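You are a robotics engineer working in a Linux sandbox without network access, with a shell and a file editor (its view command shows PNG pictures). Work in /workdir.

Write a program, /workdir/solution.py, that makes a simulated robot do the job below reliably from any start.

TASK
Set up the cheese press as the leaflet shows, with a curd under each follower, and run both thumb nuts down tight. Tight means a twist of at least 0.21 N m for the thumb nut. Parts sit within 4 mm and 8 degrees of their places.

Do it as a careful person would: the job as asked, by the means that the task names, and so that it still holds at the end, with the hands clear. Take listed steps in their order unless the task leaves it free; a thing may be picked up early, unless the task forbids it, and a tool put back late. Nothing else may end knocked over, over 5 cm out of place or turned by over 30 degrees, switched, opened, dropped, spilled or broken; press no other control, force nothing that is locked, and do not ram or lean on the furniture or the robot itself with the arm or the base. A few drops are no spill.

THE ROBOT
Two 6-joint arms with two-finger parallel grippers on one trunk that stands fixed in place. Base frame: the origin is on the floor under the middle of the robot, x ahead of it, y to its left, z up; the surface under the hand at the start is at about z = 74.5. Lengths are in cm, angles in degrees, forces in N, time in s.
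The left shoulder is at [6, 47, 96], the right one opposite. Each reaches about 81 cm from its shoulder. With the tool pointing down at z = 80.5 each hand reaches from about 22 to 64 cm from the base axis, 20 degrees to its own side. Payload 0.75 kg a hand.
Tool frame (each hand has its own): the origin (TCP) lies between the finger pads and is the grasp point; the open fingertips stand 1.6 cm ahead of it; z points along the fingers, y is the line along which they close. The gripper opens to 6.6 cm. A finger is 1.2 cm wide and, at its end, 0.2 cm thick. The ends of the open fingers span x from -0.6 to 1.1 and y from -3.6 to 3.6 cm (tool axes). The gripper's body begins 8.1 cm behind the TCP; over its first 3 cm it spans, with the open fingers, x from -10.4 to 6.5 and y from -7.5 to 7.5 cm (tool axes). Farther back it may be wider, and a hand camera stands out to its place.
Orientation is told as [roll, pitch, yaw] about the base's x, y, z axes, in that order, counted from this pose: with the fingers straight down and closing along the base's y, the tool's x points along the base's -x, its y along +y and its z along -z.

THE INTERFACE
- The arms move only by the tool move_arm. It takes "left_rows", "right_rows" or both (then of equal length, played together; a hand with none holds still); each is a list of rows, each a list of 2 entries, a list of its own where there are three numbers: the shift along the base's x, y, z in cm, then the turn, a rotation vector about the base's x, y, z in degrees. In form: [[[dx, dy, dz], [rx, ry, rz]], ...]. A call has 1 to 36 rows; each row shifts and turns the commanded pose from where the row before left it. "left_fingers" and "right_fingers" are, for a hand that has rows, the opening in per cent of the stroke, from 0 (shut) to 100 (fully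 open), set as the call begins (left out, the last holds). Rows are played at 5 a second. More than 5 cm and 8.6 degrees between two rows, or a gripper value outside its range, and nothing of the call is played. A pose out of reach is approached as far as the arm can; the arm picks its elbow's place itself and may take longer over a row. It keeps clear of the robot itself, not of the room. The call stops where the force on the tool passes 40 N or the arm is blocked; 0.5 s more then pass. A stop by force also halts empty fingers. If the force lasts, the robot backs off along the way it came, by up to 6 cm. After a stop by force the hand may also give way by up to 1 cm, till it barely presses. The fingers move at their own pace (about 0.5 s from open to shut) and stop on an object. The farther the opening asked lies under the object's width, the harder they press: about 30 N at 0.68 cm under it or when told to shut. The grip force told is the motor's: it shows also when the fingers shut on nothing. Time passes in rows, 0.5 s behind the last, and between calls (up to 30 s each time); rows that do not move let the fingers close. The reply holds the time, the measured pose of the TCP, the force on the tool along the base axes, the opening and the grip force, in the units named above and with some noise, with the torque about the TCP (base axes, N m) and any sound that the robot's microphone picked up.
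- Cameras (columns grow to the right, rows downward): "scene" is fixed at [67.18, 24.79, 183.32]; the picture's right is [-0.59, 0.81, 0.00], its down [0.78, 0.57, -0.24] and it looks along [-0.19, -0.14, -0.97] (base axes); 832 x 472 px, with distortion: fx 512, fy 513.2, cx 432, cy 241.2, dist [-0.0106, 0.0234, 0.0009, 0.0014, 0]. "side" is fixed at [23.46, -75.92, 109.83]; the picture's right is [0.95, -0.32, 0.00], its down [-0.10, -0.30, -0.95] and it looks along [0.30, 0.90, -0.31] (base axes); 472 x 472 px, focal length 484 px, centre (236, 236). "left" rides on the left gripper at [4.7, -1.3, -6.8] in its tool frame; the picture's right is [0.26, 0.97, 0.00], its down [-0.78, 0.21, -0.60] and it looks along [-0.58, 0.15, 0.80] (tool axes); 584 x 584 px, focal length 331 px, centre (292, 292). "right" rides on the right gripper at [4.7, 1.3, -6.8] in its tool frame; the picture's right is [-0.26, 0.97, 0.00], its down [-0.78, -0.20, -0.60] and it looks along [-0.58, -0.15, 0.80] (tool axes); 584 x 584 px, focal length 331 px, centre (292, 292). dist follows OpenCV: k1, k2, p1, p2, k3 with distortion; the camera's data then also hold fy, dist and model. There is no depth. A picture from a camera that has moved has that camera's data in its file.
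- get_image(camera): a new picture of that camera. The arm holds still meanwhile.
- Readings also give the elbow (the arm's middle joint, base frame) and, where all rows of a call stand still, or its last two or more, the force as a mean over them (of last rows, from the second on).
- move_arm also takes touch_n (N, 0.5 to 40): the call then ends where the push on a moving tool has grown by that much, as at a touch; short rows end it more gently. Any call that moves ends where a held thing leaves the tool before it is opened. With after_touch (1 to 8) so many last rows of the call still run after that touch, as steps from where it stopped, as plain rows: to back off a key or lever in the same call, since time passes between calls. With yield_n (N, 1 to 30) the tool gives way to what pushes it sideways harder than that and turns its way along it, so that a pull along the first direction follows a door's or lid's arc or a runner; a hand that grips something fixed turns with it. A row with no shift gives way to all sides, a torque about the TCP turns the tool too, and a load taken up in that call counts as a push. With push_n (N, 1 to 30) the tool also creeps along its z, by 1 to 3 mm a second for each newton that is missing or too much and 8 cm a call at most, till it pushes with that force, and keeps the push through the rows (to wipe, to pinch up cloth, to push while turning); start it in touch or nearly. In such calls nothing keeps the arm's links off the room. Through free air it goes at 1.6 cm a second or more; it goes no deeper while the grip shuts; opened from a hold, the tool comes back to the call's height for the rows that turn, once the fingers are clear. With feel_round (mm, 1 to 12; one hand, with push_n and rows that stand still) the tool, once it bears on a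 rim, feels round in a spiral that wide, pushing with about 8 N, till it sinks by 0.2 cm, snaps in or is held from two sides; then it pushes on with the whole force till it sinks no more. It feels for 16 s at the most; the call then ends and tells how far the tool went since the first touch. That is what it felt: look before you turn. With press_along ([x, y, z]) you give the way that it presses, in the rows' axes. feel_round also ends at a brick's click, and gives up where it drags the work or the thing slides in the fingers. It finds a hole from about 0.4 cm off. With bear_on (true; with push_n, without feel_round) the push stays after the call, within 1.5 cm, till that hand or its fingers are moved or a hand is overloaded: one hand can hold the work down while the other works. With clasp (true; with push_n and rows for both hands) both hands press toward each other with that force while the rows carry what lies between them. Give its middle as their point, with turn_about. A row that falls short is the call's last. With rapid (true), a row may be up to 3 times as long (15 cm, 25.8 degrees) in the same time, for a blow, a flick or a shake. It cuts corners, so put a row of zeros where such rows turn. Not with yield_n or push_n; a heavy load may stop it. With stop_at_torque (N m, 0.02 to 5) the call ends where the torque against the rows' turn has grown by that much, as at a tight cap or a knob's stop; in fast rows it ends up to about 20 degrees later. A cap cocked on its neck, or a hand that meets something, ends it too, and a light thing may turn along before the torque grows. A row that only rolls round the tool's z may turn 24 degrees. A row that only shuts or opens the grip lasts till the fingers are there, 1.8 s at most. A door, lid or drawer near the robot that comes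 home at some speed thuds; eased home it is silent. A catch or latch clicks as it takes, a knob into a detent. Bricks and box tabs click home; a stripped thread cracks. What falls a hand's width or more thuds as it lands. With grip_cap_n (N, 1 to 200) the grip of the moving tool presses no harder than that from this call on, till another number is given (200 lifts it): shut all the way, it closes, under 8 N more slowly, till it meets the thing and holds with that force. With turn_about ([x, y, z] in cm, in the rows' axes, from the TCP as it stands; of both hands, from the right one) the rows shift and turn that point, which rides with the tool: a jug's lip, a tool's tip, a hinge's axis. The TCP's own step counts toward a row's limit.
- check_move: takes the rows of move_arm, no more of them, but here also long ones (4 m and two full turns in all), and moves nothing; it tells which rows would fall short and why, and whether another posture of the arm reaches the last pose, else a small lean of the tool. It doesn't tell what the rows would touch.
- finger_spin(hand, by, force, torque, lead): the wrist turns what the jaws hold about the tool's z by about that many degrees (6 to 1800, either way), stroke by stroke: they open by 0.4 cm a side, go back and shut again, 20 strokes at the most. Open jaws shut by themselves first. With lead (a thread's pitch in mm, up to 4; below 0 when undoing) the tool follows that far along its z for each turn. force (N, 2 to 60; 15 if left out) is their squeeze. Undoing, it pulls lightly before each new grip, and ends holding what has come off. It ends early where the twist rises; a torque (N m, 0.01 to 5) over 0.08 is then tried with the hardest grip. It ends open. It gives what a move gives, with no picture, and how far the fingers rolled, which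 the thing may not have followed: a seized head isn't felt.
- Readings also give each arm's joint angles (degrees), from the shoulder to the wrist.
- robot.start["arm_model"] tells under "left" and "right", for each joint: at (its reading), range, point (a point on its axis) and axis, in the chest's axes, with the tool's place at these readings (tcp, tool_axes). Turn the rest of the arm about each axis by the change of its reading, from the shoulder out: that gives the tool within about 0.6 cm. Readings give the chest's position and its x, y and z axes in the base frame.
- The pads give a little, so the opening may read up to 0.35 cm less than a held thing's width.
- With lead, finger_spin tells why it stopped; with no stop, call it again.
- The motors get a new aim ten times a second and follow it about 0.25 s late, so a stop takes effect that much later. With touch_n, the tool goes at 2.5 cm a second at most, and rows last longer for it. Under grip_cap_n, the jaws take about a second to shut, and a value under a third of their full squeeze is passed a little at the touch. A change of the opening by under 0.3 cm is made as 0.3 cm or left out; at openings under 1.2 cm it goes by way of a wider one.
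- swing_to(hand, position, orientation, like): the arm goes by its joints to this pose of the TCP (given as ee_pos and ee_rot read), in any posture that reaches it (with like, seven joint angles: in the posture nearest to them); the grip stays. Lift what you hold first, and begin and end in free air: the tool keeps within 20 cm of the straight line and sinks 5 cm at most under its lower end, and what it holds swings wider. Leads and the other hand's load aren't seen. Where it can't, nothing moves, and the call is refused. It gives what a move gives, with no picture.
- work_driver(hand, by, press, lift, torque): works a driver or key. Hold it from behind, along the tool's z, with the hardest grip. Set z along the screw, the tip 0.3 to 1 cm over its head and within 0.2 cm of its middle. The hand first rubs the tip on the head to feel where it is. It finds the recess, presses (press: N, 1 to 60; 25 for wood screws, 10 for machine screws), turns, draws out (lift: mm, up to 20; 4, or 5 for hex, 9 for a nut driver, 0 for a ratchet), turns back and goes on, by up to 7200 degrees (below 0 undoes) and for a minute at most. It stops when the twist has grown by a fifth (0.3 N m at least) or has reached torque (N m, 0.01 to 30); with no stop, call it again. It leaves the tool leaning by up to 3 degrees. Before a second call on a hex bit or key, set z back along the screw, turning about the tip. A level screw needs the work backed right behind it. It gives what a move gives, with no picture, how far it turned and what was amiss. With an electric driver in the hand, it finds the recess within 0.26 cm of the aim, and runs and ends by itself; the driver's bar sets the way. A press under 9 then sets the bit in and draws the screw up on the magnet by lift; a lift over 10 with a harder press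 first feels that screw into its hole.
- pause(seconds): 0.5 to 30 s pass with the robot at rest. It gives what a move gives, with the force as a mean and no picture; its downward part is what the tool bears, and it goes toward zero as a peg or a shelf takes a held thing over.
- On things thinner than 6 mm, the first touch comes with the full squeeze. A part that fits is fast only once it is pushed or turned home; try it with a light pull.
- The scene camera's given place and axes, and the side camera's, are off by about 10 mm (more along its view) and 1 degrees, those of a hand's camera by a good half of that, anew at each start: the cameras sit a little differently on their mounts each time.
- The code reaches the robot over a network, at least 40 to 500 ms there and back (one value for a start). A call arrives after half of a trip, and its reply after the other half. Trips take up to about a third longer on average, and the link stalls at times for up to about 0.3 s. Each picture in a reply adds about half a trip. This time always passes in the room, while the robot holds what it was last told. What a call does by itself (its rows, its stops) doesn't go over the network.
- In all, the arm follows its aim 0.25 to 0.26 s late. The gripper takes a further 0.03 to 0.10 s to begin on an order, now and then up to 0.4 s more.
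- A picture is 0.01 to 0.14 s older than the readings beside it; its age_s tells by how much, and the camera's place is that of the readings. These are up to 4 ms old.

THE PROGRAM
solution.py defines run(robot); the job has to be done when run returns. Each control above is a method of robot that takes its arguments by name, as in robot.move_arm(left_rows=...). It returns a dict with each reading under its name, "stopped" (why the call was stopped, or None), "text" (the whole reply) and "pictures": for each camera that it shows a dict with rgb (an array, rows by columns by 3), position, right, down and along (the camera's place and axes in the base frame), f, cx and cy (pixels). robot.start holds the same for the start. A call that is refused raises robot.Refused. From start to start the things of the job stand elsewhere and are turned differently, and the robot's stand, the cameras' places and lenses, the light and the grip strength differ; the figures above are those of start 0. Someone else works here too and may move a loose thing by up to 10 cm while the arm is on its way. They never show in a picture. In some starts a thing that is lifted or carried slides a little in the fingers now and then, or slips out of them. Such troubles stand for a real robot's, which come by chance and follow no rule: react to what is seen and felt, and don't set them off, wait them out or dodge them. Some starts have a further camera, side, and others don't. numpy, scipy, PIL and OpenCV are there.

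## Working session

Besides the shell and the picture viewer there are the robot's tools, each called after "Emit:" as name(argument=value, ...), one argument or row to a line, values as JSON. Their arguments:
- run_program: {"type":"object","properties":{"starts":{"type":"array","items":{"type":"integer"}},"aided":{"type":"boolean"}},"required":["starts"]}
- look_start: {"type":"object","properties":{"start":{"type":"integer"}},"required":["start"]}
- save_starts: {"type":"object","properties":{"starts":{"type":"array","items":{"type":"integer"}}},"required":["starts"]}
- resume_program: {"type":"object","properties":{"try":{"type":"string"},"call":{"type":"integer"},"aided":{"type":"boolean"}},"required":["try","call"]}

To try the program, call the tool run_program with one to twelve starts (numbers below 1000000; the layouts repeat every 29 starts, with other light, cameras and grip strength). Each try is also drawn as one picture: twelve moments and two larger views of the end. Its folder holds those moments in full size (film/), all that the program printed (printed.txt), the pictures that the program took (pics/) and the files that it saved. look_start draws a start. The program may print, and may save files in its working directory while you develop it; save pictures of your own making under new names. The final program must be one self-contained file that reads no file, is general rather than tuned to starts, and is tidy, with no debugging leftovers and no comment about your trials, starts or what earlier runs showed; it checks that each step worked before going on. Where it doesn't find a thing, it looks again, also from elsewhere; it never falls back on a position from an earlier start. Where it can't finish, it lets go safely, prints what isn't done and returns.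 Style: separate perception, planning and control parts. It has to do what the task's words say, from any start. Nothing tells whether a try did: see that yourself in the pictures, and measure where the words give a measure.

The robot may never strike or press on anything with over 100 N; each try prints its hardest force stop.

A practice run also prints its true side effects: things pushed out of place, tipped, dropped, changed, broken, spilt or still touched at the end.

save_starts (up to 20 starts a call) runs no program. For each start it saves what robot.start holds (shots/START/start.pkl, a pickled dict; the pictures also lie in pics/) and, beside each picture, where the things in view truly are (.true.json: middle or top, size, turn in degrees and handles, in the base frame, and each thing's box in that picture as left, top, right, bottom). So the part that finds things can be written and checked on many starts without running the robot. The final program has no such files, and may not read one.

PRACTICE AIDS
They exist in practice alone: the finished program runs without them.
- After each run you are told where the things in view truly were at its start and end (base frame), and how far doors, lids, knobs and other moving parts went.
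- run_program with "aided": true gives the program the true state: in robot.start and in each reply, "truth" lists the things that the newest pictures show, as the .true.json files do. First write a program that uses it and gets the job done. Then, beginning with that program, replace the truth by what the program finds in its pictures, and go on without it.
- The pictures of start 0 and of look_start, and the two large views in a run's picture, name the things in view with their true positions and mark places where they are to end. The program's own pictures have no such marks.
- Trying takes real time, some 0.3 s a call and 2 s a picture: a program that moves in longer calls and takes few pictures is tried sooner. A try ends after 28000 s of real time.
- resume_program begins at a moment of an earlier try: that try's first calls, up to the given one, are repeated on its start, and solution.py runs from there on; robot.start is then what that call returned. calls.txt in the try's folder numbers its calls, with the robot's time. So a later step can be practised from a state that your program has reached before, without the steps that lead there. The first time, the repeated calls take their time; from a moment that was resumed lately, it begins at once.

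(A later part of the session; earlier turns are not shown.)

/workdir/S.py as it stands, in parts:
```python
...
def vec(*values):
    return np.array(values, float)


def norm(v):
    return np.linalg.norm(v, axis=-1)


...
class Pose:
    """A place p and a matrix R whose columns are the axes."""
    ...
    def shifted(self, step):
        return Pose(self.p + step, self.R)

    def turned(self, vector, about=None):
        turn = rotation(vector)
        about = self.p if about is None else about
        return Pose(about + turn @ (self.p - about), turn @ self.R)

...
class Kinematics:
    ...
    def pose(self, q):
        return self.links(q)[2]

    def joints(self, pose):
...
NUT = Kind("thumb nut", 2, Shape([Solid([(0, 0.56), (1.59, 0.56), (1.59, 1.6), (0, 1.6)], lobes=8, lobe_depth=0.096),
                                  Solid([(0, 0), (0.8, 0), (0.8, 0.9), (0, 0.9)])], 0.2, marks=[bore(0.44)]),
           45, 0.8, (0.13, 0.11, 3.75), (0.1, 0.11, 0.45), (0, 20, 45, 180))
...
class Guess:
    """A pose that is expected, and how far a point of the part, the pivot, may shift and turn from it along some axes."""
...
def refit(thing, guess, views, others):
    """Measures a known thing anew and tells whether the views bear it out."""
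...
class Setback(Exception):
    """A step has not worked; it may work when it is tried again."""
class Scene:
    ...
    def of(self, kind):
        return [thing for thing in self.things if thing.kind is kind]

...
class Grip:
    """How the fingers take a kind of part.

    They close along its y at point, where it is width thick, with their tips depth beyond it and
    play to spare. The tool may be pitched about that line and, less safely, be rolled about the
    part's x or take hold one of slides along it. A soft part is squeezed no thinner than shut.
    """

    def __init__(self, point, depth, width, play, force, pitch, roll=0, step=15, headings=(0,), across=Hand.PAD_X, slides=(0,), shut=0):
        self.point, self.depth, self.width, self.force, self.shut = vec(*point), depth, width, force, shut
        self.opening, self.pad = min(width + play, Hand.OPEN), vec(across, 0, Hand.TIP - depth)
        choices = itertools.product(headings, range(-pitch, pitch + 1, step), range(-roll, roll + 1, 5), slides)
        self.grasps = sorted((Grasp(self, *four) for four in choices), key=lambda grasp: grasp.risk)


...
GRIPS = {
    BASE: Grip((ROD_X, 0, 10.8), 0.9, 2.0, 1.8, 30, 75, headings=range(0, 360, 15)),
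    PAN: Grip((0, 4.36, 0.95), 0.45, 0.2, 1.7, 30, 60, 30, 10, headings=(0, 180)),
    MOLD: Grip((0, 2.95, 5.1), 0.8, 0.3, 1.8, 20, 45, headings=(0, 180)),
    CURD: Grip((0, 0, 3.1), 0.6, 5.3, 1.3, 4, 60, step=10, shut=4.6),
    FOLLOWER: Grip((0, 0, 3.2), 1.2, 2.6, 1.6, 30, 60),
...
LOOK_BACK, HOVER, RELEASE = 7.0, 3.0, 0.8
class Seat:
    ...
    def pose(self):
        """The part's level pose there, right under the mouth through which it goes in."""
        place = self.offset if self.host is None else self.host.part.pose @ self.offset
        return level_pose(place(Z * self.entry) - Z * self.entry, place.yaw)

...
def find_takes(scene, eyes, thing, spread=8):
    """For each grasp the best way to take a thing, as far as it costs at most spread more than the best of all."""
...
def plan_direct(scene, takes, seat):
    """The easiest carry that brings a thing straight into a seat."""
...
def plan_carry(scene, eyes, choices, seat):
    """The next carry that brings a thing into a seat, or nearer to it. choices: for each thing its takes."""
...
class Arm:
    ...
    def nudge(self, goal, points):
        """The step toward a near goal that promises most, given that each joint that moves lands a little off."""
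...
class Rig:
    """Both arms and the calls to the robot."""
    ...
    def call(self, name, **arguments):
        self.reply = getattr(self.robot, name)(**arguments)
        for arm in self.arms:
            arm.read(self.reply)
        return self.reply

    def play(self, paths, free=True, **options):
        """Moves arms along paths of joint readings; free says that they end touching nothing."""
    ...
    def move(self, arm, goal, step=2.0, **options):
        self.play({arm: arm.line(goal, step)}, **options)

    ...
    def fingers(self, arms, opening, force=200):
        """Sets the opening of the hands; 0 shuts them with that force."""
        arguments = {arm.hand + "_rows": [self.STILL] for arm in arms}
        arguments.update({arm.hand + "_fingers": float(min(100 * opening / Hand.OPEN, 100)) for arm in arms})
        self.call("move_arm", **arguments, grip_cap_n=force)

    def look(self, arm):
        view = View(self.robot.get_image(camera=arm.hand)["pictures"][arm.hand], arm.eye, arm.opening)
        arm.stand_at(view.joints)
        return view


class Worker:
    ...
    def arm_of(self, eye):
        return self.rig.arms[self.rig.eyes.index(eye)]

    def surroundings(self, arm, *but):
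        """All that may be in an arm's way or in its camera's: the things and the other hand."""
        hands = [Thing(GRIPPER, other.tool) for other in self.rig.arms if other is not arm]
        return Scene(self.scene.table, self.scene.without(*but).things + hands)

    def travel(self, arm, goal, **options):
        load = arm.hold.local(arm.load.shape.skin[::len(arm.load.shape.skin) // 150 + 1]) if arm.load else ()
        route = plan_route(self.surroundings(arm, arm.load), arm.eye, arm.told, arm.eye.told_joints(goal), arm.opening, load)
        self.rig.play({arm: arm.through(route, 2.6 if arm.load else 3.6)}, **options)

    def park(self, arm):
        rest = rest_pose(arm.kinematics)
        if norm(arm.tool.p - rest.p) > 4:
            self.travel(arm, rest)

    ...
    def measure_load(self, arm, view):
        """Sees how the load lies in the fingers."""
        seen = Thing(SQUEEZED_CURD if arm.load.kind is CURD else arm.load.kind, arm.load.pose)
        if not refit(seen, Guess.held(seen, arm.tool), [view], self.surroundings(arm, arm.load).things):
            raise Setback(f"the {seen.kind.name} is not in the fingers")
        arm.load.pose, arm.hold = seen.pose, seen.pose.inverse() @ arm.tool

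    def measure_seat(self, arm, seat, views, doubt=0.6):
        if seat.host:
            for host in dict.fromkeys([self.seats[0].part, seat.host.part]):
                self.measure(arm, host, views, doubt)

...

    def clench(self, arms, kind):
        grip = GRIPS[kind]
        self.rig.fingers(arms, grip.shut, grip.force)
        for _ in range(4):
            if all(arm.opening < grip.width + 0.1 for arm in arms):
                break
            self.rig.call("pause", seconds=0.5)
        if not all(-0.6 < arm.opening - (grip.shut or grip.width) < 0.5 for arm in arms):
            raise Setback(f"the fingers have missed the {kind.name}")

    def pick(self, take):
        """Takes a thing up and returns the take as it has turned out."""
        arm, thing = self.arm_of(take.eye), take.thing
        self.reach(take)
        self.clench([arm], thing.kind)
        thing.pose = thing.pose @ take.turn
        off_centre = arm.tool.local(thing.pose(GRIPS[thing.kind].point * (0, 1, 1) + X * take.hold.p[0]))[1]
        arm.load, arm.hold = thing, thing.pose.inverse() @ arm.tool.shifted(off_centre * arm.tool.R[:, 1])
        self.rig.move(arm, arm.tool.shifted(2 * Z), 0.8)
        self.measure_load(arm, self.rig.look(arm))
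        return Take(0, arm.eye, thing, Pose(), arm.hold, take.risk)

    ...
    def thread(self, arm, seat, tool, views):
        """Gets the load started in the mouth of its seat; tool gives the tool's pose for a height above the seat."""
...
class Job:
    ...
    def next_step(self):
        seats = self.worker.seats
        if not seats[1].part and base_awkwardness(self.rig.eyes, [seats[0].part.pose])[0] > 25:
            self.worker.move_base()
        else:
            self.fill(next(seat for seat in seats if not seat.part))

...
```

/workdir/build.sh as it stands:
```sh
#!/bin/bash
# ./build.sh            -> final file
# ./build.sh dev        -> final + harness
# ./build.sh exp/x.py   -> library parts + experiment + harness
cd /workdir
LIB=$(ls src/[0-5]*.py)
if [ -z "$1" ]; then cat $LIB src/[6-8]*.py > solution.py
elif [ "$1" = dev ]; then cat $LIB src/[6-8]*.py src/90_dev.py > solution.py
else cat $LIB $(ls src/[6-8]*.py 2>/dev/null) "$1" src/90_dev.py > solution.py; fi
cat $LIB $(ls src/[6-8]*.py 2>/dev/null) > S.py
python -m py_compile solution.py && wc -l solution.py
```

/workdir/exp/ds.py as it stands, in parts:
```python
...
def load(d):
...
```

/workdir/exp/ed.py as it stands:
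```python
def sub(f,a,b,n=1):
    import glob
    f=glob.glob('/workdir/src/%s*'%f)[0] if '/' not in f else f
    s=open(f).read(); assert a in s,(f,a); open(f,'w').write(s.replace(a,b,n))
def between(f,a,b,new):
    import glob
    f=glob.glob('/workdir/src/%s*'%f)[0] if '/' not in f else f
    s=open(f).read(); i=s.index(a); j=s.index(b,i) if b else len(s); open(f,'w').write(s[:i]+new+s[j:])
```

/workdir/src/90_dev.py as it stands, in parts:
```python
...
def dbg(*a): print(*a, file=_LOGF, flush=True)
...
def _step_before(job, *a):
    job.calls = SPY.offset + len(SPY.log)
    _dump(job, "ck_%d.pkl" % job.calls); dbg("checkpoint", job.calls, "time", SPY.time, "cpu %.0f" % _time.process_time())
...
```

View /workdir/v/a.png

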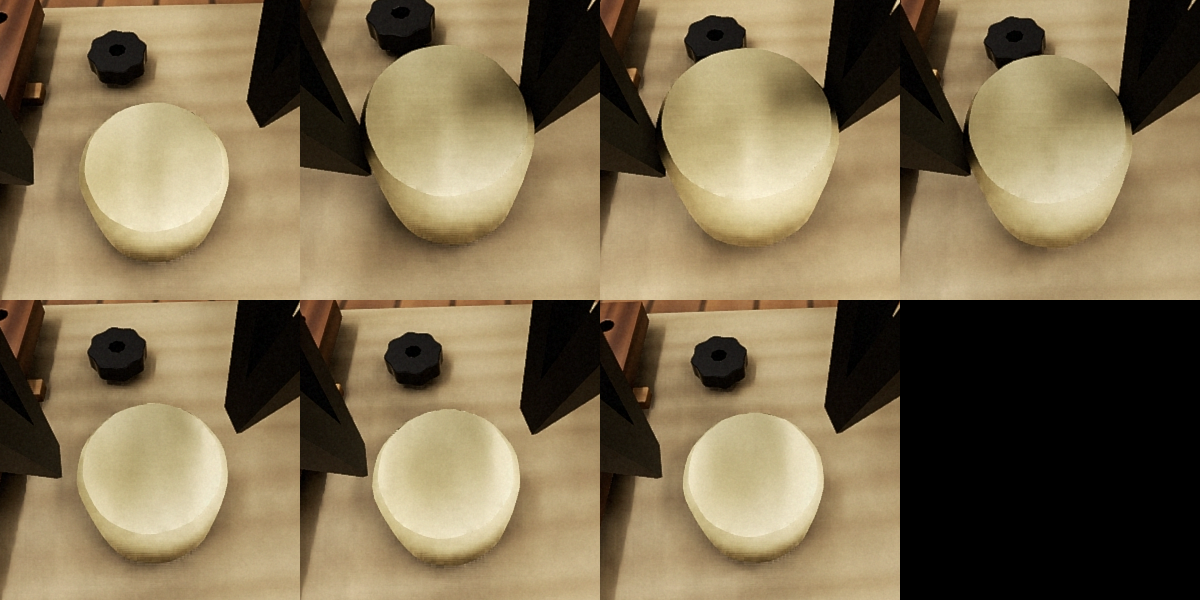

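```bash
cd /workdir && export OMP_NUM_THREADS=1; PYTHONPATH=exp python - <<'E'
from ed import *
sub('40',"A soft part is squeezed no thinner than shut.","A soft part gives by give.")
sub('40',"slides=(0,), shut=0):","slides=(0,), give=0.0):")
sub('40',"self.force, self.shut = vec(*point), depth, width, force, shut","self.force, self.give = vec(*point), depth, width, force, give")
sub('40',"1.3, 4, 60, step=10, shut=4.6)","1.3, 3, 60, step=10, give=0.6)")
between('60',"    def clench(","    def pick(",'''    def clench(self, arms, kind):
        grip = GRIPS[kind]
        self.rig.fingers(arms, 0, grip.force)
        for _ in range(3):
            if not grip.give and all(arm.opening < grip.width + 0.1 for arm in arms):
                break
            self.rig.call("pause", seconds=0.5)
        if not all(-0.6 < arm.opening + grip.give - grip.width < 0.5 for arm in arms):
            raise Setback(f"the fingers have missed the {kind.name}")

''')
E
./build.sh dev; echo 020_start0 > resume.txt
```

```text
1873 solution.py
```

Emit:
resume_program(
  try="020_start0",
  call=182,
  aided=true,
)

```text
start 0: the program ran to its end; ended at 715 s after 167 calls; force stops 0; side effects: none; picture: runs/021_start0/film.png
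truly, at the start (base frame, cm): cheese press base middle [44.9, 11.2, 83.3], turned 101.0 degrees; whey pan middle [66.7, 45.7, 76.3], turned 103.0 degrees; cheese mold middle [47.8, 52.1, 78.5], turned -107.0 degrees; cheese curd middle [54.2, -10.2, 77.5], turned -85.0 degrees; follower middle [36.8, -17.6, 77.3], turned 173.0 degrees; cheese mold middle [60.1, 28.6, 78.5], turned -52.0 degrees; cheese curd middle [55.0, -19.2, 77.5], turned -85.0 degrees; follower middle [41.3, -8.2, 77.7], turned -61.0 degrees; press bar middle [63.2, -17.9, 77.1], turned -85.0 degrees; press spring middle [48.5, 31.5, 77.0], turned 86.0 degrees; press spring middle [42.7, 27.6, 77.0], turned -178.0 degrees; thumb nut middle [57.5, -26.4, 76.3], turned 131.0 degrees; thumb nut middle [41.6, -28.9, 76.3], turned 155.0 degrees; second cheese press parts board middle [53.0, -18.8, 75.4], turned -85.0 degrees
truly, at the end (base frame, cm): cheese press base middle [29.2, 0.0, 83.3], turned 91.0 degrees; whey pan middle [29.1, 0.1, 77.8], turned -89.0 degrees; cheese mold middle [29.1, 3.8, 80.4], turned 58.0 degrees; cheese curd middle [29.4, -3.7, 79.8], turned -164.0 degrees; follower middle [29.1, -3.5, 84.0], turned -40.0 degrees; cheese mold middle [29.2, -3.6, 80.4], turned -31.0 degrees; cheese curd middle [29.0, 3.9, 79.8], turned 78.0 degrees; follower middle [29.1, 3.8, 84.0], turned -75.0 degrees; press bar middle [29.2, 0.0, 87.1], turned -89.0 degrees; press spring middle [29.0, 9.7, 89.4], turned 37.0 degrees; press spring middle [29.4, -9.8, 89.4], turned -141.0 degrees; thumb nut middle [57.5, -26.4, 76.3], turned 131.0 degrees; thumb nut middle [41.6, -28.9, 76.3], turned 155.0 degrees; second cheese press parts board middle [53.0, -18.8, 75.4], turned -85.0 degrees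; first cheese press parts board middle [53.5, 39.0, 75.6], turned -90.0 degrees
```

```bash
cd /workdir && cut -c1-150 runs/021_start0/dev.txt | grep -v "^  File"
```

```text
resumed /workdir/runs/020_start0/ck_182.pkl
checkpoint 182 time 397.0 cpu 1
[0 397s] REACH right curd lean 10 roll 0 p [0.12 0.   4.14] cost 0.1 tool tilt 10
    fit#0 curd      n1 sup 0.58 moved [-0.03 -0.04  0.01] turned [-0.1  0.7 -0. ] tilt 0.5 at [ 53.25 -10.14  77.47]
    fit#1 curd      n2 sup 0.55 moved [-0.   -0.    0.02] turned [-0.  0.  0.] tilt 0.5 at [ 53.25 -10.14  77.48]
    settle right: 0 calls, miss 0.11 -> 0.11 off [ 0.05  0.03 -0.16] rot [-0.3 -0.1  0. ]
    play [8 411s] right rows 5 free False at [ 53.25 -10.04  79.77] off [-0.11  0.01  0.2 ] F [-11.8, -8.1, -0.9]
    width [(4.56, 3.3)]
    play [13 418s] right rows 5 free True at [53.23 -9.87 81.29] off [-0.08  0.06 -0.48] F [9.7, 8.7, -2.1]
    fit#2 curd      n1 sup 0.49 moved [0.02 0.02 0.06] turned [ 0. -0. -0.] tilt 0.9 at [53.13 -9.94 79.05]
[14 418s] PUT curd lean 10 roll 0 p [ 0.12 -0.01  4.23] to [28.15 -3.65 77.74]  cost 0.2
    play [15 426s] right rows 29 free True at [28.13 -3.77 91.03] off [-0.09 -0.03  0.51] F [3.0, 7.9, 0.9]
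    fit#3 curd      n1 sup 0.60 moved [ 0.  0. -0.] turned [-0.  0.  0.] tilt 0.6 at [28.09 -3.69 88.76]
    fit#4 base      n1 sup 0.77 moved [ 0.05 -0.05 -0.  ] turned [-0.   0.   0.2] tilt 0.2 at [28.21 -0.04 83.15]
    fit#5 mold      n1 sup 0.69 moved [0.02 0.07 0.03] turned [-0.3  0.4  0. ] tilt 0.3 at [28.23 -3.63 80.33]
    play [17 429s] right rows 5 free True at [28.29 -3.68 89.03] off [-0.03  0.03  0.57] F [-1.6, -3.8, -1.5]
    fit#6 curd      n1 sup 0.64 moved [-0.    0.    0.01] turned [-0. -0.  0.] tilt 0.7 at [28.24 -3.58 86.8 ]
    fit#7 base      n2 sup 0.69 moved [-0.    0.01  0.02] turned [-0.  0. -0.] tilt 0.2 at [28.21 -0.03 83.16]
    fit#8 mold      n2 sup 0.71 moved [-0.    0.    0.01] turned [ 0. -0.  0.] tilt 0.3 at [28.23 -3.61 80.36]
    settle right: 2 calls, miss 0.09 -> 0.04 off [0.04 0.   0.04] rot [-0.  -0.1  0.1]
    play [22 438s] right rows 4 free False at [28.23 -3.71 86.72] off [-0.06  0.13 -0.06] F [3.3, 7.2, 0.2]
    play [23 440s] right rows 4 free False at [28.3  -3.63 85.12] off [-0.02  0.07 -0.31] F [2.9, 6.9, -0.8]
    fit#9 base      n1 sup 0.56 moved [0.   0.01 0.03] turned [-0.  -0.   0.1] tilt 0.2 at [28.22 -0.02 83.2 ]
    fit#10 mold      n1 sup 0.85 moved [ 0.06  0.01 -0.02] turned [-0.1  0.   0. ] tilt 0.4 at [28.29 -3.59 80.38]
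    fit#11 curd      n1 sup 0.73 moved [ 0.24 -0.1   0.02] turned [-0.   0.3 -0. ] tilt 0.3 at [28.48 -3.7  79.83]
    PUT off [-0.08 -0.19 -0.  ] tilt 0.3
checkpoint 209 time 449.6 cpu 5
[27 450s] REACH right follower lean 0 roll 0 p [0.3 0.  3.6] cost 0.0 tool tilt 0
    fit#12 follower  n1 sup 0.55 moved [ 0.02 -0.   -0.06] turned [ 0.3  0.2 -0. ] tilt 0.2 at [40.33 -8.16 77.73]
    fit#13 follower  n2 sup 0.56 moved [-0.01 -0.   -0.02] turned [-0.  0.  0.] tilt 0.2 at [40.32 -8.16 77.71]
    settle right: 1 calls, miss 0.18 -> 0.05 off [ 0.04 -0.02  0.05] rot [-0.3 -0.1 -0. ]
    play [36 471s] right rows 5 free False at [39.99 -8.06 79.12] off [-0.19 -0.16  0.11] F [-8.8, -8.4, -0.6]
    play [37 473s] right rows 1 free False at [40.18 -8.08 79.15] off [-0.01 -0.18  0.02] F [1.1, 0.3, 0.1]
    width [(2.46, 30.1)]
    fit#14 follower  n1 sup 0.51 moved [ 0.03 -0.05  0.06] turned [-0.1 -0.2  0. ] tilt 0.4 at [40.27 -8.29 79.54]
[40 476s] PUT follower lean 0 roll -0 p [0.26 0.01 3.64] to [28.11  3.75 81.85]  cost 0.0
    fit#15 follower  n1 sup 0.54 moved [ 0.01 -0.11  0.07] turned [-1.4  0.  -0. ] tilt 2.0 at [28.05  3.5  88.58]
    fit#16 base      n1 sup 0.68 moved [-0.01  0.07 -0.03] turned [-0.   0.1 -0.2] tilt 0.2 at [28.21  0.06 83.17]
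    fit#17 mold      n1 sup 0.81 moved [-0.02 -0.05  0.01] turned [-0.1 -0.1  0. ] tilt 0.2 at [28.08  3.78 80.39]
    fit#18 follower  n1 sup 0.54 moved [-0.    0.1  -0.04] turned [ 1.6 -0.  -0. ] tilt 1.6 at [27.98  4.02 86.49]
    fit#19 base      n2 sup 0.56 moved [ 0.01 -0.01  0.04] turned [0. 0. 0.] tilt 0.2 at [28.22  0.05 83.22]
    fit#20 mold      n2 sup 0.69 moved [0.   0.01 0.01] turned [ 0.1 -0.  -0. ] tilt 0.3 at [28.09  3.78 80.44]
    settle right: 6 calls, miss 0.10 -> 0.22 off [ 0.09  0.16 -0.18] rot [-0.2 -0.1  0.1]
    play [52 499s] right rows 4 free False at [28.08  4.26 86.57] off [0.02 0.15 0.31] F [-5.8, -14.1, -3.0]
    play [53 501s] right rows 3 free False at [28.16  4.33 85.87] off [0.14 0.29 0.36] F [5.6, 12.3, -0.2]
    fit#21 base      n1 sup 0.68 moved [-0.   -0.02 -0.02] turned [-0.   0.   0.1] tilt 0.2 at [28.22  0.02 83.2 ]
    fit#22 mold      n1 sup 0.93 moved [ 0.03  0.1  -0.03] turned [ 0.   0.1 -0. ] tilt 0.5 at [28.12  3.85 80.38]
    fit#23 follower  n1 sup 0.71 moved [ 0.01  0.06 -0.18] turned [-0.   0.3 -0. ] tilt 0.3 at [28.11  3.83 83.96]
    PUT off [ 0.02 -0.03 -0.13] tilt 0.3
checkpoint 239 time 506.1 cpu 11
[57 506s] REACH right follower lean 15 roll 0 p [0.39 0.   3.51] cost 0.0 tool tilt 0
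    play [59 513s] right rows 17 free True at [ 36.31 -17.43  86.54] off [0.36 0.08 0.85] F [4.2, 3.8, 0.2]
    fit#24 follower  n1 sup 0.56 moved [-0.02  0.01 -0.03] turned [-0.2 -0.  -0.2] tilt 14.9 at [ 35.86 -17.51  77.34]
    fit#25 follower  n2 sup 0.59 moved [ 0.01 -0.   -0.01] turned [-0. -0. -0.] tilt 14.9 at [ 35.88 -17.51  77.33]
    settle right: 0 calls, miss 0.05 -> 0.05 off [0.06 0.02 0.05] rot [-0.1  0.1  0.1]
    play [65 522s] right rows 5 free False at [ 35.89 -17.45  78.5 ] off [-0.04  0.05 -0.1 ] F [-0.1, 0.1, -0.2]
    width [(2.46, 29.8)]
    fit#26 follower  n1 sup 0.67 moved [-0.02 -0.    0.05] turned [-0.1 -0.1 -0. ] tilt 15.1 at [ 35.95 -17.34  79.48]
[68 525s] PUT follower lean 15 roll 0 p [ 0.37 -0.    3.32] to [28.3  -3.54 81.83]  cost 0.4
    fit#27 follower  n1 sup 0.60 moved [0.01 0.   0.01] turned [-0.  -0.1  0. ] tilt 0.1 at [28.27 -3.32 88.27]
    fit#28 base      n1 sup 0.73 moved [ 0.01 -0.    0.09] turned [-0.  0.  0.] tilt 0.2 at [28.23  0.02 83.28]
    fit#29 mold      n1 sup 0.84 moved [ 0.01 -0.1  -0.01] turned [-0.4 -0.2  0. ] tilt 0.7 at [28.3  -3.66 80.46]
    fit#30 follower  n1 sup 0.60 moved [ 0.04 -0.05  0.03] turned [-1.1 -0.8 -0.1] tilt 1.2 at [28.37 -3.5  86.51]
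    fit#31 base      n2 sup 0.70 moved [ 0.01  0.   -0.  ] turned [-0. -0.  0.] tilt 0.2 at [28.23  0.02 83.28]
    fit#32 mold      n2 sup 0.79 moved [ 0.    0.   -0.01] turned [ 0.  0. -0.] tilt 0.7 at [28.31 -3.66 80.44]
    settle right: 6 calls, miss 0.11 -> 0.07 off [-0.06  0.03 -0.01] rot [ 0.1  0.2 -0.1]
    play [81 555s] right rows 4 free False at [27.99 -3.59 85.99] off [ 0.12 -0.04  0.05] F [-1.1, -3.4, -1.7]
    play [82 557s] right rows 3 free False at [28.03 -3.33 85.25] off [0.05 0.09 0.06] F [-0.6, -2.4, 0.2]
    fit#33 base      n1 sup 0.75 moved [ 0.03  0.   -0.04] turned [ 0.  0. -0.] tilt 0.3 at [28.27  0.02 83.24]
    fit#34 mold      n1 sup 0.85 moved [-0.07  0.08 -0.01] turned [-0.3 -0.3  0. ] tilt 0.9 at [28.27 -3.57 80.39]
    fit#35 follower  n1 sup 0.59 moved [-0.1   0.17 -0.08] turned [-0.   0.2  0. ] tilt 0.2 at [28.22 -3.45 84.06]
    PUT off [ 0.05  0.07 -0.03] tilt 0.2
checkpoint 268 time 562.4 cpu 17
[86 562s] REACH right bar lean 14 roll -10 p [0.11 0.19 1.87] cost 1.5 tool tilt 15
    play [88 572s] right rows 15 free True at [ 60.85 -18.97  84.34] off [-0.06  0.14 -0.55] F [13.7, 5.9, 0.8]
    fit#36 bar       n1 sup 0.48 moved [-0.   -0.01 -0.  ] turned [ 0.   0.2 -0.2] tilt 0.9 at [ 62.32 -17.87  77.06]
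    fit#37 bar       n2 sup 0.53 moved [ 0.01 -0.01  0.02] turned [-0.1  0.1  0. ] tilt 0.8 at [ 62.34 -17.88  77.08]
    settle right: 0 calls, miss 0.10 -> 0.10 off [ 0.   -0.03  0.24] rot [ 0.1 -0.2  0. ]
    play [94 581s] right rows 5 free False at [ 62.37 -17.68  78.6 ] off [0.25 0.1  0.5 ] F [-19.0, -8.5, 2.3]
    play [95 582s] right rows 1 free False at [ 62.09 -17.79  78.08] off [-0.05 -0.   -0.07] F [-15.7, -7.9, 0.6]
    width [(3.35, 30.0)]
    play [97 586s] right rows 5 free True at [ 62.14 -17.84  79.48] off [ 0.03 -0.06 -0.62] F [18.3, 8.3, -2.1]
    fit#38 bar       n1 sup 0.69 moved [-0.02 -0.03  0.23] turned [ 0.4 -5.9  0.7] tilt 5.9 at [ 62.26 -17.9   78.61]
[98 586s] PUT bar lean 10 roll -4 p [0.14 0.06 1.61] to [28.29 -0.01 86.06]  cost 1.6
    fit#39 bar       n1 sup 0.72 moved [-0.    0.02  0.  ] turned [-0.  0. -0.] tilt 0.1 at [28.27 -0.18 96.14]
    fit#40 base      n1 sup 0.81 moved [-0.04  0.03 -0.01] turned [-0. -0.  0.] tilt 0.3 at [28.23  0.05 83.22]
    fit#41 bar       n1 sup 0.76 moved [ 0. -0.  0.] turned [ 0.  0. -0.] tilt 0.2 at [28.15  0.03 93.91]
    fit#42 base      n2 sup 0.79 moved [-0.    0.   -0.01] turned [-0. -0.  0.] tilt 0.2 at [28.23  0.05 83.21]
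    settle right: 2 calls, miss 0.09 -> 0.05 off [-0.03 -0.01  0.05] rot [-0.2 -0.   0. ]
    play [106 603s] right rows 4 free False at [28.13  0.12 92.57] off [-0.    0.02 -0.25] F [1.9, 3.0, -1.2]
    play [107 606s] right rows 10 free False at [28.24  0.37 87.66] off [0.05 0.21 0.02] F [5.0, 9.4, 6.1]
    fit#43 base      n1 sup 0.70 moved [ 0.01 -0.01  0.  ] turned [-0. -0. -0.] tilt 0.2 at [28.24  0.04 83.22]
    fit#44 bar       n1 sup 0.77 moved [-0.01 -0.06  0.42] turned [ 0.   0.4 -0.1] tilt 0.4 at [28.24 -0.03 87.26]
    PUT off [-0.04  0.03  0.42] tilt 0.4
checkpoint 293 time 611.8 cpu 23
    play [112 619s] right rows 18 free True at [ 33.12 -46.74 101.53] off [0.12 0.26 0.53] F [3.2, -0.3, 3.4]
[112 619s] REACH left spring lean 15 roll 0 p [0.03 0.   2.74] cost 0.3 tool tilt 15
    play [114 624s] left rows 17 free True at [42.28 29.18 84.93] off [ 0.35 -0.25 -0.2 ] F [1.5, -0.7, 0.0]
    fit#45 spring    n1 sup 0.88 moved [-0.09  0.   -0.04] turned [-0.5 -0.1  0. ] tilt 0.2 at [41.56 27.71 77.08]
    play [116 627s] left rows 4 free True at [41.28 28.53 80.99] off [-0.39  0.06 -0.23] F [0.6, 0.1, -0.3]
    fit#46 spring    n2 sup 0.87 moved [-0.01 -0.04 -0.05] turned [ 0. -0. -0.] tilt 0.2 at [41.55 27.68 77.02]
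    play [119 630s] left rows 3 free True at [42.09 27.85 80.17] off [ 0.48 -0.21  0.36] F [4.5, -0.5, 0.2]
    settle left: 1 calls, miss 0.37 -> 0.07 off [-0.1  -0.02 -0.11] rot [ 0.6  0.9 -0.7]
    play [121 634s] left rows 5 free False at [41.08 27.72 78.06] off [-0.47  0.08 -0.16] F [1.2, -1.0, -0.3]
    play [122 635s] left rows 1 free False at [41.6  27.66 78.28] off [ 0.08 -0.01  0.01] F [6.0, -1.8, -3.6]
    width [(1.83, 17.5)]
    fit#47 spring    n1 sup 0.73 moved [0.04 0.03 0.  ] turned [-0.  -0.5  0. ] tilt 0.5 at [41.41 27.76 79.04]
[125 639s] PUT spring lean 15 roll 1 p [ 0.08 -0.05  2.78] to [28.45 -9.69 87.61]  cost 1.4
    fit#48 spring    n1 sup 0.67 moved [ 0.    0.   -0.01] turned [ 0.1 -0.   0. ] tilt 0.2 at [28.14 -9.85 96.35]
    fit#49 base      n1 sup 0.65 moved [-0.05 -0.04  0.02] turned [ 0.1 -0.1 -0.2] tilt 0.2 at [28.19  0.   83.24]
    play [128 649s] left rows 4 free True at [28.   -9.55 94.72] off [-0.33  0.27 -0.96] F [-1.3, 0.7, -3.3]
    fit#50 spring    n1 sup 0.65 moved [ 0.   -0.01 -0.  ] turned [-1.9 -1.4  0. ] tilt 1.6 at [27.94 -9.48 93.49]
    fit#51 base      n2 sup 0.69 moved [ 0.02  0.01 -0.03] turned [ 0. -0.  0.] tilt 0.3 at [28.21  0.01 83.21]
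    settle left: 6 calls, miss 0.12 -> 0.14 off [-0.09  0.1  -0.26] rot [-0.2  0.2 -0.2]
    play [137 662s] left rows 4 free False at [28.37 -9.8  94.29] off [ 0.08 -0.08  0.35] F [3.7, -8.5, 1.8]
    play [138 666s] left rows 9 free False at [28.49 -9.9  90.54] off [ 0.12 -0.06  0.18] F [-2.8, 5.9, -2.4]
    play [140 670s] left rows 8 free True at [28.16 -8.59 98.53] off [ 0.1  -0.23  1.15] F [-5.7, 10.8, -4.9]
    fit#52 base      n1 sup 0.81 moved [-0.04 -0.04 -0.07] turned [ 0.2 -0.2  0.3] tilt 0.5 at [28.17 -0.02 83.14]
    fit#53 spring    n1 sup 0.70 moved [ 0.05 -0.17  0.07] turned [ 0. -0.  0.] tilt 0.0 at [28.42 -9.9  89.15]
    PUT off [-0.1  -0.06  0.18] tilt 0.0
checkpoint 324 time 670.6 cpu 26
[142 671s] REACH left spring lean 0 roll 0 p [0.3 0.  2.7] cost 0.0 tool tilt 0
    fit#54 spring    n1 sup 0.80 moved [-0.1  -0.   -0.01] turned [-0.2  0.1 -0. ] tilt 0.4 at [47.34 31.63 77.09]
    fit#55 spring    n2 sup 0.77 moved [-0.01 -0.   -0.04] turned [0.1 0.1 0. ] tilt 0.3 at [47.33 31.63 77.05]
    settle left: 0 calls, miss 0.11 -> 0.11 off [-0.07  0.11 -0.22] rot [-0.   0.5  0. ]
    play [150 685s] left rows 4 free False at [47.26 31.42 78.18] off [ 0.09  0.03 -0.02] F [-3.1, 0.7, 0.4]
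    width [(1.76, 17.9)]
    play [152 689s] left rows 5 free True at [47.93 31.16 80.62] off [ 0.59 -0.21  0.43] F [8.0, -2.9, -2.2]
    fit#56 spring    n1 sup 0.72 moved [ 0.09  0.07 -0.06] turned [ 0.2 -0.3  0. ] tilt 1.2 at [47.99 31.39 79.44]
[153 689s] PUT spring lean 0 roll 0 p [ 0.32 -0.04  2.7 ] to [27.95  9.6  87.64]  cost 0.0
    play [154 694s] left rows 18 free True at [27.7   9.8  98.11] off [0.08 0.25 0.39] F [-0.9, 1.2, -3.0]
    fit#57 spring    n1 sup 0.81 moved [0.02 0.01 0.05] turned [-0.1  0.  -0. ] tilt 0.8 at [27.93  9.87 97.  ]
    fit#58 base      n1 sup 0.67 moved [0.05 0.   0.03] turned [-0.1 -0.   0.1] tilt 0.4 at [28.23 -0.02 83.17]
    play [156 697s] left rows 5 free True at [27.32  9.64 95.16] off [-0.33  0.09 -0.42] F [-1.6, 3.6, -1.0]
    fit#59 spring    n1 sup 0.84 moved [0.   0.   0.01] turned [ 0. -0. -0.] tilt 0.5 at [27.51  9.81 94.1 ]
    fit#60 base      n2 sup 0.65 moved [-0.03  0.01  0.  ] turned [-0. -0.  0.] tilt 0.4 at [28.2  -0.01 83.17]
    settle left: 3 calls, miss 0.12 -> 0.03 off [-0.03  0.01  0.04] rot [0.3 0.4 0.1]
    play [162 706s] left rows 4 free False at [27.64  9.55 94.02] off [ 0.05 -0.04  0.15] F [-0.8, -0.2, 0.2]
    play [163 709s] left rows 8 free False at [27.72  9.54 90.61] off [ 0.11 -0.02  0.32] F [-3.8, 10.5, -2.0]
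    play [165 713s] left rows 8 free True at [27.98  9.14 98.13] off [ 0.19 -0.26  0.48] F [4.2, -9.1, 1.4]
    fit#61 base      n1 sup 0.67 moved [0.01 0.02 0.02] turned [-0.  -0.  -0.1] tilt 0.4 at [28.21  0.01 83.19]
    fit#62 spring    n1 sup 0.75 moved [-0.09  0.05  0.06] turned [0.2 0.  0. ] tilt 0.2 at [27.86  9.69 89.21]
    PUT off [0.04 0.12 0.05] tilt 0.2
real s 421 cpu 29 sim 714.2 pics 36
```

```bash
cd /workdir && export OMP_NUM_THREADS=1
cat > exp/e9.py <<'E'
def nutz(): return [(t["centre"], t["yaw"], t["tilt"]) for t in SPY.truth if "nut" in t["name"] and t["centre"][2] > 80]
def experiment(job):
    w, rig, scene = job.worker, job.rig, job.worker.scene
    while not all(seat.part for seat in w.seats[:-2]): job.next_step()
    _step_before(job)
    seat = w.seats[-2]
    carry = plan_carry(scene, rig.eyes, [find_takes(scene, rig.eyes, t) for t in scene.of(NUT)], seat)
    arm = w.arm_of(carry.take.eye)
    for a in rig.arms:
        if a is not arm: w.park(a)
    take = w.pick(carry.take); carry = plan_direct(scene, [take], carry.seat)
    dbg("relay" if carry.seat is not seat else "direct", carry.cost)
    def tool(height): return (seat.pose @ carry.turn).shifted(Z * height) @ arm.hold
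    w.travel(arm, tool(seat.entry + HOVER)); views = [rig.look(arm)]
    w.measure_load(arm, views[0]); w.measure_seat(arm, seat, views); w.thread(arm, seat, tool, views)
    rig.move(arm, tool(-0.3), 0.7, free=False); rig.look(arm)
    dbg("on", arm.tool.p, arm.load.pose.p - seat.pose.p, arm.told, nutz())
    _step_before(job)
    for by in (360, 720, 1080):
        r = rig.call("finger_spin", hand=arm.hand, by=by, force=15, torque=0.3, lead=1.25)
        rig.look(arm)
        dbg("spin", by, r["time"], arm.tool.p, arm.told, arm.opening, nutz()); dbg(r["text"] if by == 360 else r["text"][:400])
E
./build.sh exp/e9.py; echo 021_start0 > resume.txt
```

```text
1895 solution.py
```

Emit:
resume_program(
  try="021_start0",
  call=324,
  aided=true,
)

```text
start 0: the program ran to its end; ended at 888 s after 52 calls; force stops 0; side effects: none; picture: runs/022_start0/film.png
truly, at the start (base frame, cm): cheese press base middle [44.9, 11.2, 83.3], turned 101.0 degrees; whey pan middle [66.7, 45.7, 76.3], turned 103.0 degrees; cheese mold middle [47.8, 52.1, 78.5], turned -107.0 degrees; cheese curd middle [54.2, -10.2, 77.5], turned -85.0 degrees; follower middle [36.8, -17.6, 77.3], turned 173.0 degrees; cheese mold middle [60.1, 28.6, 78.5], turned -52.0 degrees; cheese curd middle [55.0, -19.2, 77.5], turned -85.0 degrees; follower middle [41.3, -8.2, 77.7], turned -61.0 degrees; press bar middle [63.2, -17.9, 77.1], turned -85.0 degrees; press spring middle [48.5, 31.5, 77.0], turned 86.0 degrees; press spring middle [42.7, 27.6, 77.0], turned -178.0 degrees; thumb nut middle [57.5, -26.4, 76.3], turned 131.0 degrees; thumb nut middle [41.6, -28.9, 76.3], turned 155.0 degrees; second cheese press parts board middle [53.0, -18.8, 75.4], turned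 -85.0 degrees
truly, at the end (base frame, cm): cheese press base middle [29.3, 0.0, 83.3], turned 91.0 degrees; whey pan middle [29.2, 0.0, 77.8], turned -89.0 degrees; cheese mold middle [29.2, 3.8, 80.4], turned 57.0 degrees; cheese curd middle [29.4, -3.7, 79.8], turned -164.0 degrees; follower middle [29.2, -3.5, 84.0], turned -40.0 degrees; cheese mold middle [29.2, -3.6, 80.4], turned -31.0 degrees; follower middle [29.1, 3.7, 84.0], turned -75.0 degrees; press bar middle [29.2, 0.0, 87.1], turned -89.0 degrees; press spring middle [29.1, 9.6, 89.4], turned 42.0 degrees; press spring middle [29.4, -9.8, 89.4], turned -142.0 degrees; thumb nut middle [57.5, -26.4, 76.3], turned 131.0 degrees; thumb nut middle [29.4, -9.7, 91.9], turned 112.0 degrees; second cheese press parts board middle [53.0, -18.8, 75.4], turned -85.0 degrees; first cheese press parts board middle [53.5, 39.0, 75.6], turned -90.0 degrees
```

```bash
cd /workdir && cut -c1-400 runs/022_start0/dev.txt | grep -v "^  File" | tail -n +20
```

```text
    play [23 713s] left rows 8 free True at [28.06  8.98 98.49] off [ 0.23 -0.5   0.78] F [3.5, -6.7, 1.9]
    fit#7 base      n1 sup 0.68 moved [ 0.03 -0.02  0.  ] turned [-0.  -0.  -0.1] tilt 0.4 at [28.21 -0.01 83.2 ]
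    fit#8 spring    n1 sup 0.73 moved [-0.05 -0.04  0.06] turned [0.4 0.2 0. ] tilt 0.4 at [27.89  9.62 89.24]
    PUT off [-0.01  0.09  0.06] tilt 0.4
checkpoint 349 time 714.5 cpu 3
[26 723s] REACH right thumb nut lean 0 roll 0 p [0. 0. 2.] cost 0.0 tool tilt 1
    play [28 728s] right rows 10 free True at [ 40.74 -28.91  84.02] off [-0.09 -0.04 -0.46] F [-4.3, -1.9, -1.3]
    fit#9 thumb nut n1 sup 0.82 moved [0.   0.04 0.04] turned [ 0.1  0.6 -0. ] tilt 1.7 at [ 40.67 -28.83  76.33]
    fit#10 thumb nut n2 sup 0.82 moved [-0.01  0.01  0.02] turned [ 0.1  0.4 -0. ] tilt 2.2 at [ 40.66 -28.82  76.35]
    settle right: 0 calls, miss 0.10 -> 0.10 off [-0.07  0.07  0.01] rot [ 0.1  0.1 -0. ]
    play [34 736s] right rows 5 free False at [ 40.67 -28.88  77.56] off [-0.04 -0.05  0.07] F [-2.8, -0.1, 0.3]
    width [(3.08, 29.7)]
    fit#11 thumb nut n1 sup 0.76 moved [-0.04  0.    0.02] turned [-0.   0.1  0. ] tilt 2.5 at [ 40.51 -28.96  78.31]
direct 3.011080473559372e-05
    fit#12 thumb nut n1 sup 0.42 moved [-0.    0.   -0.01] turned [ 0.3  0.1 -0. ] tilt 0.5 at [28.19 -9.78 95.52]
    fit#13 base      n1 sup 0.66 moved [ 0.   -0.01  0.04] turned [-0.   0.  -0.2] tilt 0.4 at [28.21 -0.02 83.24]
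    fit#14 thumb nut n1 sup 0.43 moved [-0. -0.  0.] turned [ 0.2  0.  -0. ] tilt 0.5 at [28.41 -9.68 93.59]
    fit#15 base      n2 sup 0.65 moved [-0.   -0.    0.02] turned [-0.  0. -0.] tilt 0.4 at [28.21 -0.02 83.26]
    settle right: 1 calls, miss 0.16 -> 0.04 off [ 0.   -0.    0.12] rot [ 0.2  0.4 -0.2]
    play [44 755s] right rows 4 free False at [28.43 -9.79 94.02] off [0.08 0.   0.21] F [-0.9, -0.9, 1.9]
    play [45 756s] right rows 2 free False at [28.5  -9.73 93.75] off [0.15 0.04 0.23] F [0.6, -0.5, 4.9]
on [28.46 -9.64 93.75] [ 0.11  0.13 -0.06] [ 59.66  18.44  89.01  -1.66  70.58 -40.46] [([29.4, -9.7, 92.5], -112.0, 0)]
checkpoint 370 time 756.4 cpu 7
  !call 47 finger_spin t 775.6 stopped: None {'fingers rolled': 360.0, 'strokes': 3}
spin 360 775.6 [28.37 -9.66 93.66] [ 59.87  18.28  89.44  -1.95  70.17 138.9 ] 4.84 [([29.3, -9.7, 92.4], -111.0, 0)]
time: 775.6
left_ee_pos: [34.11, 46.78, 101.2]
left_ee_rot: [-0.7, -5.0, -0.6]
left_contact_force: [-0.9, 0.5, -1.1]
left_mean force: [-1.28, -0.05, -1.44]
left_moment: [0.03, -0.18, 0.02]
left_width: 6.55
left_finger_force: 0.1
left_joint angles: [-0.1, -17.1, 0.0, 117.3, 0.8, 74.9, -0.9]
left_elbow: [2.9, 47.0, 126.38]
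right_ee_pos: [28.83, -8.9, 93.55]
right_ee_rot: [2.8, 0.5, -78.3]
right_contact_force: [-0.2, -1.2, 0.2]
right_mean force: [0.26, -0.44, -0.52]
right_moment: [0.17, -0.08, 0.02]
right_width: 4.84
right_finger_force: 0.1
right_joint angles: [59.8, 18.3, 0.0, 89.4, -1.8, 70.1, 138.7]
right_elbow: [13.6, -34.01, 122.61]
chest position: [0.01, 0.01, 96.0]
chest axes: [[1.0, 0.0, 0.0], [0.0, 1.0, 0.0], [0.0, 0.0, 1.0]]
fingers rolled: 360.0
strokes: 3
  !call 49 finger_spin t 826.6 stopped: None {'fingers rolled': 720.0, 'strokes': 5}
spin 720 826.6 [28.43 -9.75 93.58] [ 59.64  18.22  89.69  -1.72  69.93 136.34] 4.84 [([29.3, -9.8, 92.1], -108.0, 0)]
time: 826.6
left_ee_pos: [34.11, 46.77, 101.25]
left_ee_rot: [-0.8, -4.9, -0.6]
left_contact_force: [-0.5, 0.0, -0.8]
left_mean force: [-0.1, 0.18, -0.05]
left_moment: [0.03, -0.01, 0.02]
left_width: 6.55
left_finger_force: 0.0
left_joint angles: [-0.1, -17.1, 0.0, 117.2, 0.9, 75.0, -0.9]
left_elbow: [2.9, 47.0, 126.38]
right_ee_pos: [28.89, -8.97, 93.46]
right_ee_rot: [2.7, 0.5, -76.1]
right_cont
  !call 51 finger_spin t 887.5 stopped: None {'fingers rolled': 500.0, 'strokes': 7}
spin 1080 887.5 [28.49 -9.73 93.61] [ 59.67  18.35  89.43  -1.92  70.15 143.04] 4.84 [([29.4, -9.7, 91.9], 112.0, 0)]
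time: 887.5
left_ee_pos: [34.11, 46.76, 101.25]
left_ee_rot: [-0.8, -4.9, -0.6]
left_contact_force: [0.4, 0.3, 0.3]
left_mean force: [-0.06, -0.03, -0.05]
left_moment: [-0.01, 0.02, 0.03]
left_width: 6.55
left_finger_force: 0.0
left_joint angles: [-0.1, -17.1, 0.0, 117.2, 0.9, 75.0, -0.9]
left_elbow: [2.9, 47.0, 126.38]
right_ee_pos: [28.97, -8.94, 93.46]
right_ee_rot: [2.7, 0.7, -82.7]
right_cont
real s 350 cpu 7 sim 887.5 pics 15
```

```bash
cd /workdir && export OMP_NUM_THREADS=1; cat > exp/e10.py <<'E'
def nutz(): return [(t["centre"], t["yaw"], t["tilt"]) for t in SPY.truth if any(k in t["name"] for k in ("nut","bar","spring")) and t["centre"][2] > 80 and t["centre"][1] < 3]
def experiment(job):
    w, rig, scene = job.worker, job.rig, job.worker.scene
    arm = rig.arms[1]; nut = arm.load
    def roll(to, opening, **o):
        by = to - arm.kinematics.joints(arm.command)[5]; n = int(abs(by) / 23.5) + 1
        row = [[0, 0, 0], (arm.command.axis * by / n).tolist()]
        arm.command = arm.command.turned(arm.command.axis * by)
        r = rig.call("move_arm", right_rows=[Rig.STILL] + [row] * n, right_fingers=100 * opening / 6.6, grip_cap_n=200, **o)
        if r["stopped"]: arm.command = arm.kinematics.pose(arm.told)
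        return "t %.0f j6 %.1f lag %.2f M %.3f F %s w %.2f g %.0f" % (r["time"], arm.told[5], arm.kinematics.joints(arm.command)[5] - arm.told[5], np.dot(r["right_moment"], arm.command.axis), r["right_contact_force"], arm.opening, r["right_finger_force"]), r["stopped"]
    arm.load = None
    for k in range(26):
        a, stop = roll(157, 0, stop_at_torque=0.3)
        z = arm.tool.p
        b, _ = roll(-158, 4.6)
        view = rig.look(arm)
        nut.pose = nut.pose.shifted(-0.11 * Z)
        refit(nut, Guess(nut.pose, 0.15, (1, 1, 30), NUT.shape.middle), [view], w.surroundings(arm, nut).things)
        dbg(k, a, "|", b, "|", z, nut.middle, nutz())
        if stop: break
        goal = Pose(nut.pose.p + 2.0 * Z, arm.tool.R)
        if norm(goal.p - arm.tool.p) > 0.2: rig.play({arm: [arm.told + arm.nudge(goal, np.zeros((1, 3)))]}, free=False)
    _step_before(job)
E
./build.sh exp/e10.py; echo 022_start0 > resume.txt
```

```text
1897 solution.py
```

Emit:
resume_program(
  try="022_start0",
  call=370,
  aided=true,
)

```text
start 0: the program ran to its end; ended at 824 s after 28 calls; force stops 0; side effects: none; picture: runs/023_start0/film.png
truly, at the start (base frame, cm): cheese press base middle [44.9, 11.2, 83.3], turned 101.0 degrees; whey pan middle [66.7, 45.7, 76.3], turned 103.0 degrees; cheese mold middle [47.8, 52.1, 78.5], turned -107.0 degrees; cheese curd middle [54.2, -10.2, 77.5], turned -85.0 degrees; follower middle [36.8, -17.6, 77.3], turned 173.0 degrees; cheese mold middle [60.1, 28.6, 78.5], turned -52.0 degrees; cheese curd middle [55.0, -19.2, 77.5], turned -85.0 degrees; follower middle [41.3, -8.2, 77.7], turned -61.0 degrees; press bar middle [63.2, -17.9, 77.1], turned -85.0 degrees; press spring middle [48.5, 31.5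, 77.0], turned 86.0 degrees; press spring middle [42.7, 27.6, 77.0], turned -178.0 degrees; thumb nut middle [57.5, -26.4, 76.3], turned 131.0 degrees; thumb nut middle [41.6, -28.9, 76.3], turned 155.0 degrees; second cheese press parts board middle [53.0, -18.8, 75.4], turned -85.0 degrees
truly, at the end (base frame, cm): cheese press base middle [29.5, -0.4, 83.3], turned 90.0 degrees; whey pan middle [29.4, -0.3, 77.8], turned -90.0 degrees; cheese mold middle [29.5, 3.5, 80.4], turned 57.0 degrees; follower middle [29.4, -3.9, 84.0], turned -41.0 degrees; cheese mold middle [29.4, -3.9, 80.4], turned -31.0 degrees; follower middle [29.4, 3.4, 84.0], turned -76.0 degrees; press bar middle [29.5, -0.4, 87.1], turned -90.0 degrees; press spring middle [29.4, 9.3, 89.4], turned 42.0 degrees; press spring middle [29.5, -10.1, 89.4], turned -142.0 degrees; thumb nut middle [57.5, -26.4, 76.3], turned 131.0 degrees; thumb nut middle [29.5, -10.1, 91.7], turned -129.0 degrees; second cheese press parts board middle [53.0, -18.8, 75.4], turned -85.0 degrees; first cheese press parts board middle [53.5, 39.0, 75.6], turned -90.0 degrees
```

```bash
cd /workdir && cut -c1-330 runs/023_start0/dev.txt | grep -v "^  File\|play\|fit#"
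```

```text
resumed /workdir/runs/022_start0/ck_370.pkl
0 t 759 j6 155.9 lag 1.09 M -0.024 F [6.1, 7.6, 3.3] w 3.08 g 30 | t 763 j6 -157.6 lag -0.38 M -0.027 F [0.2, 0.4, 0.7] w 4.60 g 0 | [28.48 -9.53 93.69] [28.5  -9.63 92.44] [([29.2, 0.0, 87.1], -89.0, 0), ([29.4, -9.8, 89.4], -141.0, 0), ([29.4, -9.7, 92.4], 51.0, 0)]
1 t 769 j6 155.9 lag 1.14 M -0.033 F [2.8, 6.3, 2.6] w 3.00 g 30 | t 773 j6 -157.7 lag -0.29 M 0.004 F [0.5, 0.9, 0.3] w 4.60 g 0 | [28.51 -9.56 93.58] [28.51 -9.7  92.35] [([29.3, -0.1, 87.1], -90.0, 0), ([29.4, -9.9, 89.4], -142.0, 0), ([29.4, -9.8, 92.3], 98.0, 0)]
2 t 777 j6 155.8 lag 1.21 M -0.034 F [0.9, 1.1, -0.2] w 3.08 g 30 | t 781 j6 -157.5 lag -0.48 M -0.011 F [4.3, 7.0, 1.4] w 4.60 g 0 | [28.36 -9.66 93.49] [28.38 -9.77 92.27] [([29.2, -0.1, 87.1], -90.0, 0), ([29.2, -9.9, 89.4], -142.0, 0), ([29.2, -9.8, 92.2], 144.0, 0)]
3 t 786 j6 155.6 lag 1.36 M -0.049 F [-3.0, -2.3, -2.3] w 3.00 g 30 | t 790 j6 -158.0 lag 0.03 M -0.017 F [-0.1, 0.5, -0.1] w 4.60 g 0 | [28.42 -9.62 93.45] [28.44 -9.86 92.15] [([29.3, -0.3, 87.1], -90.0, 0), ([29.3, -10.0, 89.4], -142.0, 0), ([29.3, -10.0, 92.1], -170.0, 0)]
4 t 795 j6 155.7 lag 1.29 M -0.066 F [-0.5, 0.8, 0.0] w 3.00 g 30 | t 799 j6 -157.7 lag -0.34 M 0.039 F [0.9, 2.6, 0.4] w 4.60 g 0 | [28.36 -9.84 93.44] [ 28.38 -10.02  92.06] [([29.3, -0.4, 87.1], -91.0, 0), ([29.2, -10.2, 89.4], -143.0, 0), ([29.2, -10.1, 92.0], -118.0, 0)]
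5 t 805 j6 155.7 lag 1.29 M -0.015 F [1.1, 0.6, 1.1] w 3.08 g 30 | t 809 j6 -157.6 lag -0.42 M -0.014 F [-0.8, -0.1, 0.4] w 4.56 g 0 | [ 28.35 -10.02  93.38] [ 28.39 -10.05  91.94] [([29.3, -0.4, 87.1], -91.0, 0), ([29.2, -10.2, 89.4], -143.0, 0), ([29.2, -10.1, 91.9], -74.0, 0)]
6 t 815 j6 155.6 lag 1.37 M -0.065 F [3.3, 4.2, -0.6] w 3.00 g 29 | t 818 j6 -157.8 lag -0.16 M -0.031 F [1.7, 5.2, 1.5] w 4.60 g 0 | [28.41 -9.91 93.13] [ 28.41 -10.05  91.83] [([29.4, -0.4, 87.1], -91.0, 0), ([29.3, -10.2, 89.4], -143.0, 0), ([29.3, -10.1, 91.8], -25.0, 0)]
  !call 26 move_arm t 821.5 stopped: stopped in row 8 (right hand): the torque grew by the amount asked; the commanded pose is now the measured one {'stopped in row 8 (right hand)': 'the torque grew by the amount asked; the commanded pose is now the measured one'}
7 t 822 j6 -31.1 lag -0.00 M 0.334 F [-1.0, -4.6, 1.6] w 3.00 g 30 | t 824 j6 -159.8 lag 1.81 M 0.031 F [-5.8, -9.3, -2.2] w 4.56 g 0 | [ 28.64 -10.4   93.1 ] [28.68 -9.99 91.76] [([29.5, -0.4, 87.1], -90.0, 0), ([29.5, -10.1, 89.4], -142.0, 0), ([29.5, -10.1, 91.7], -129.0, 0)]
checkpoint 398 time 823.8 cpu 2
real s 115 cpu 2 sim 823.8 pics 8
```

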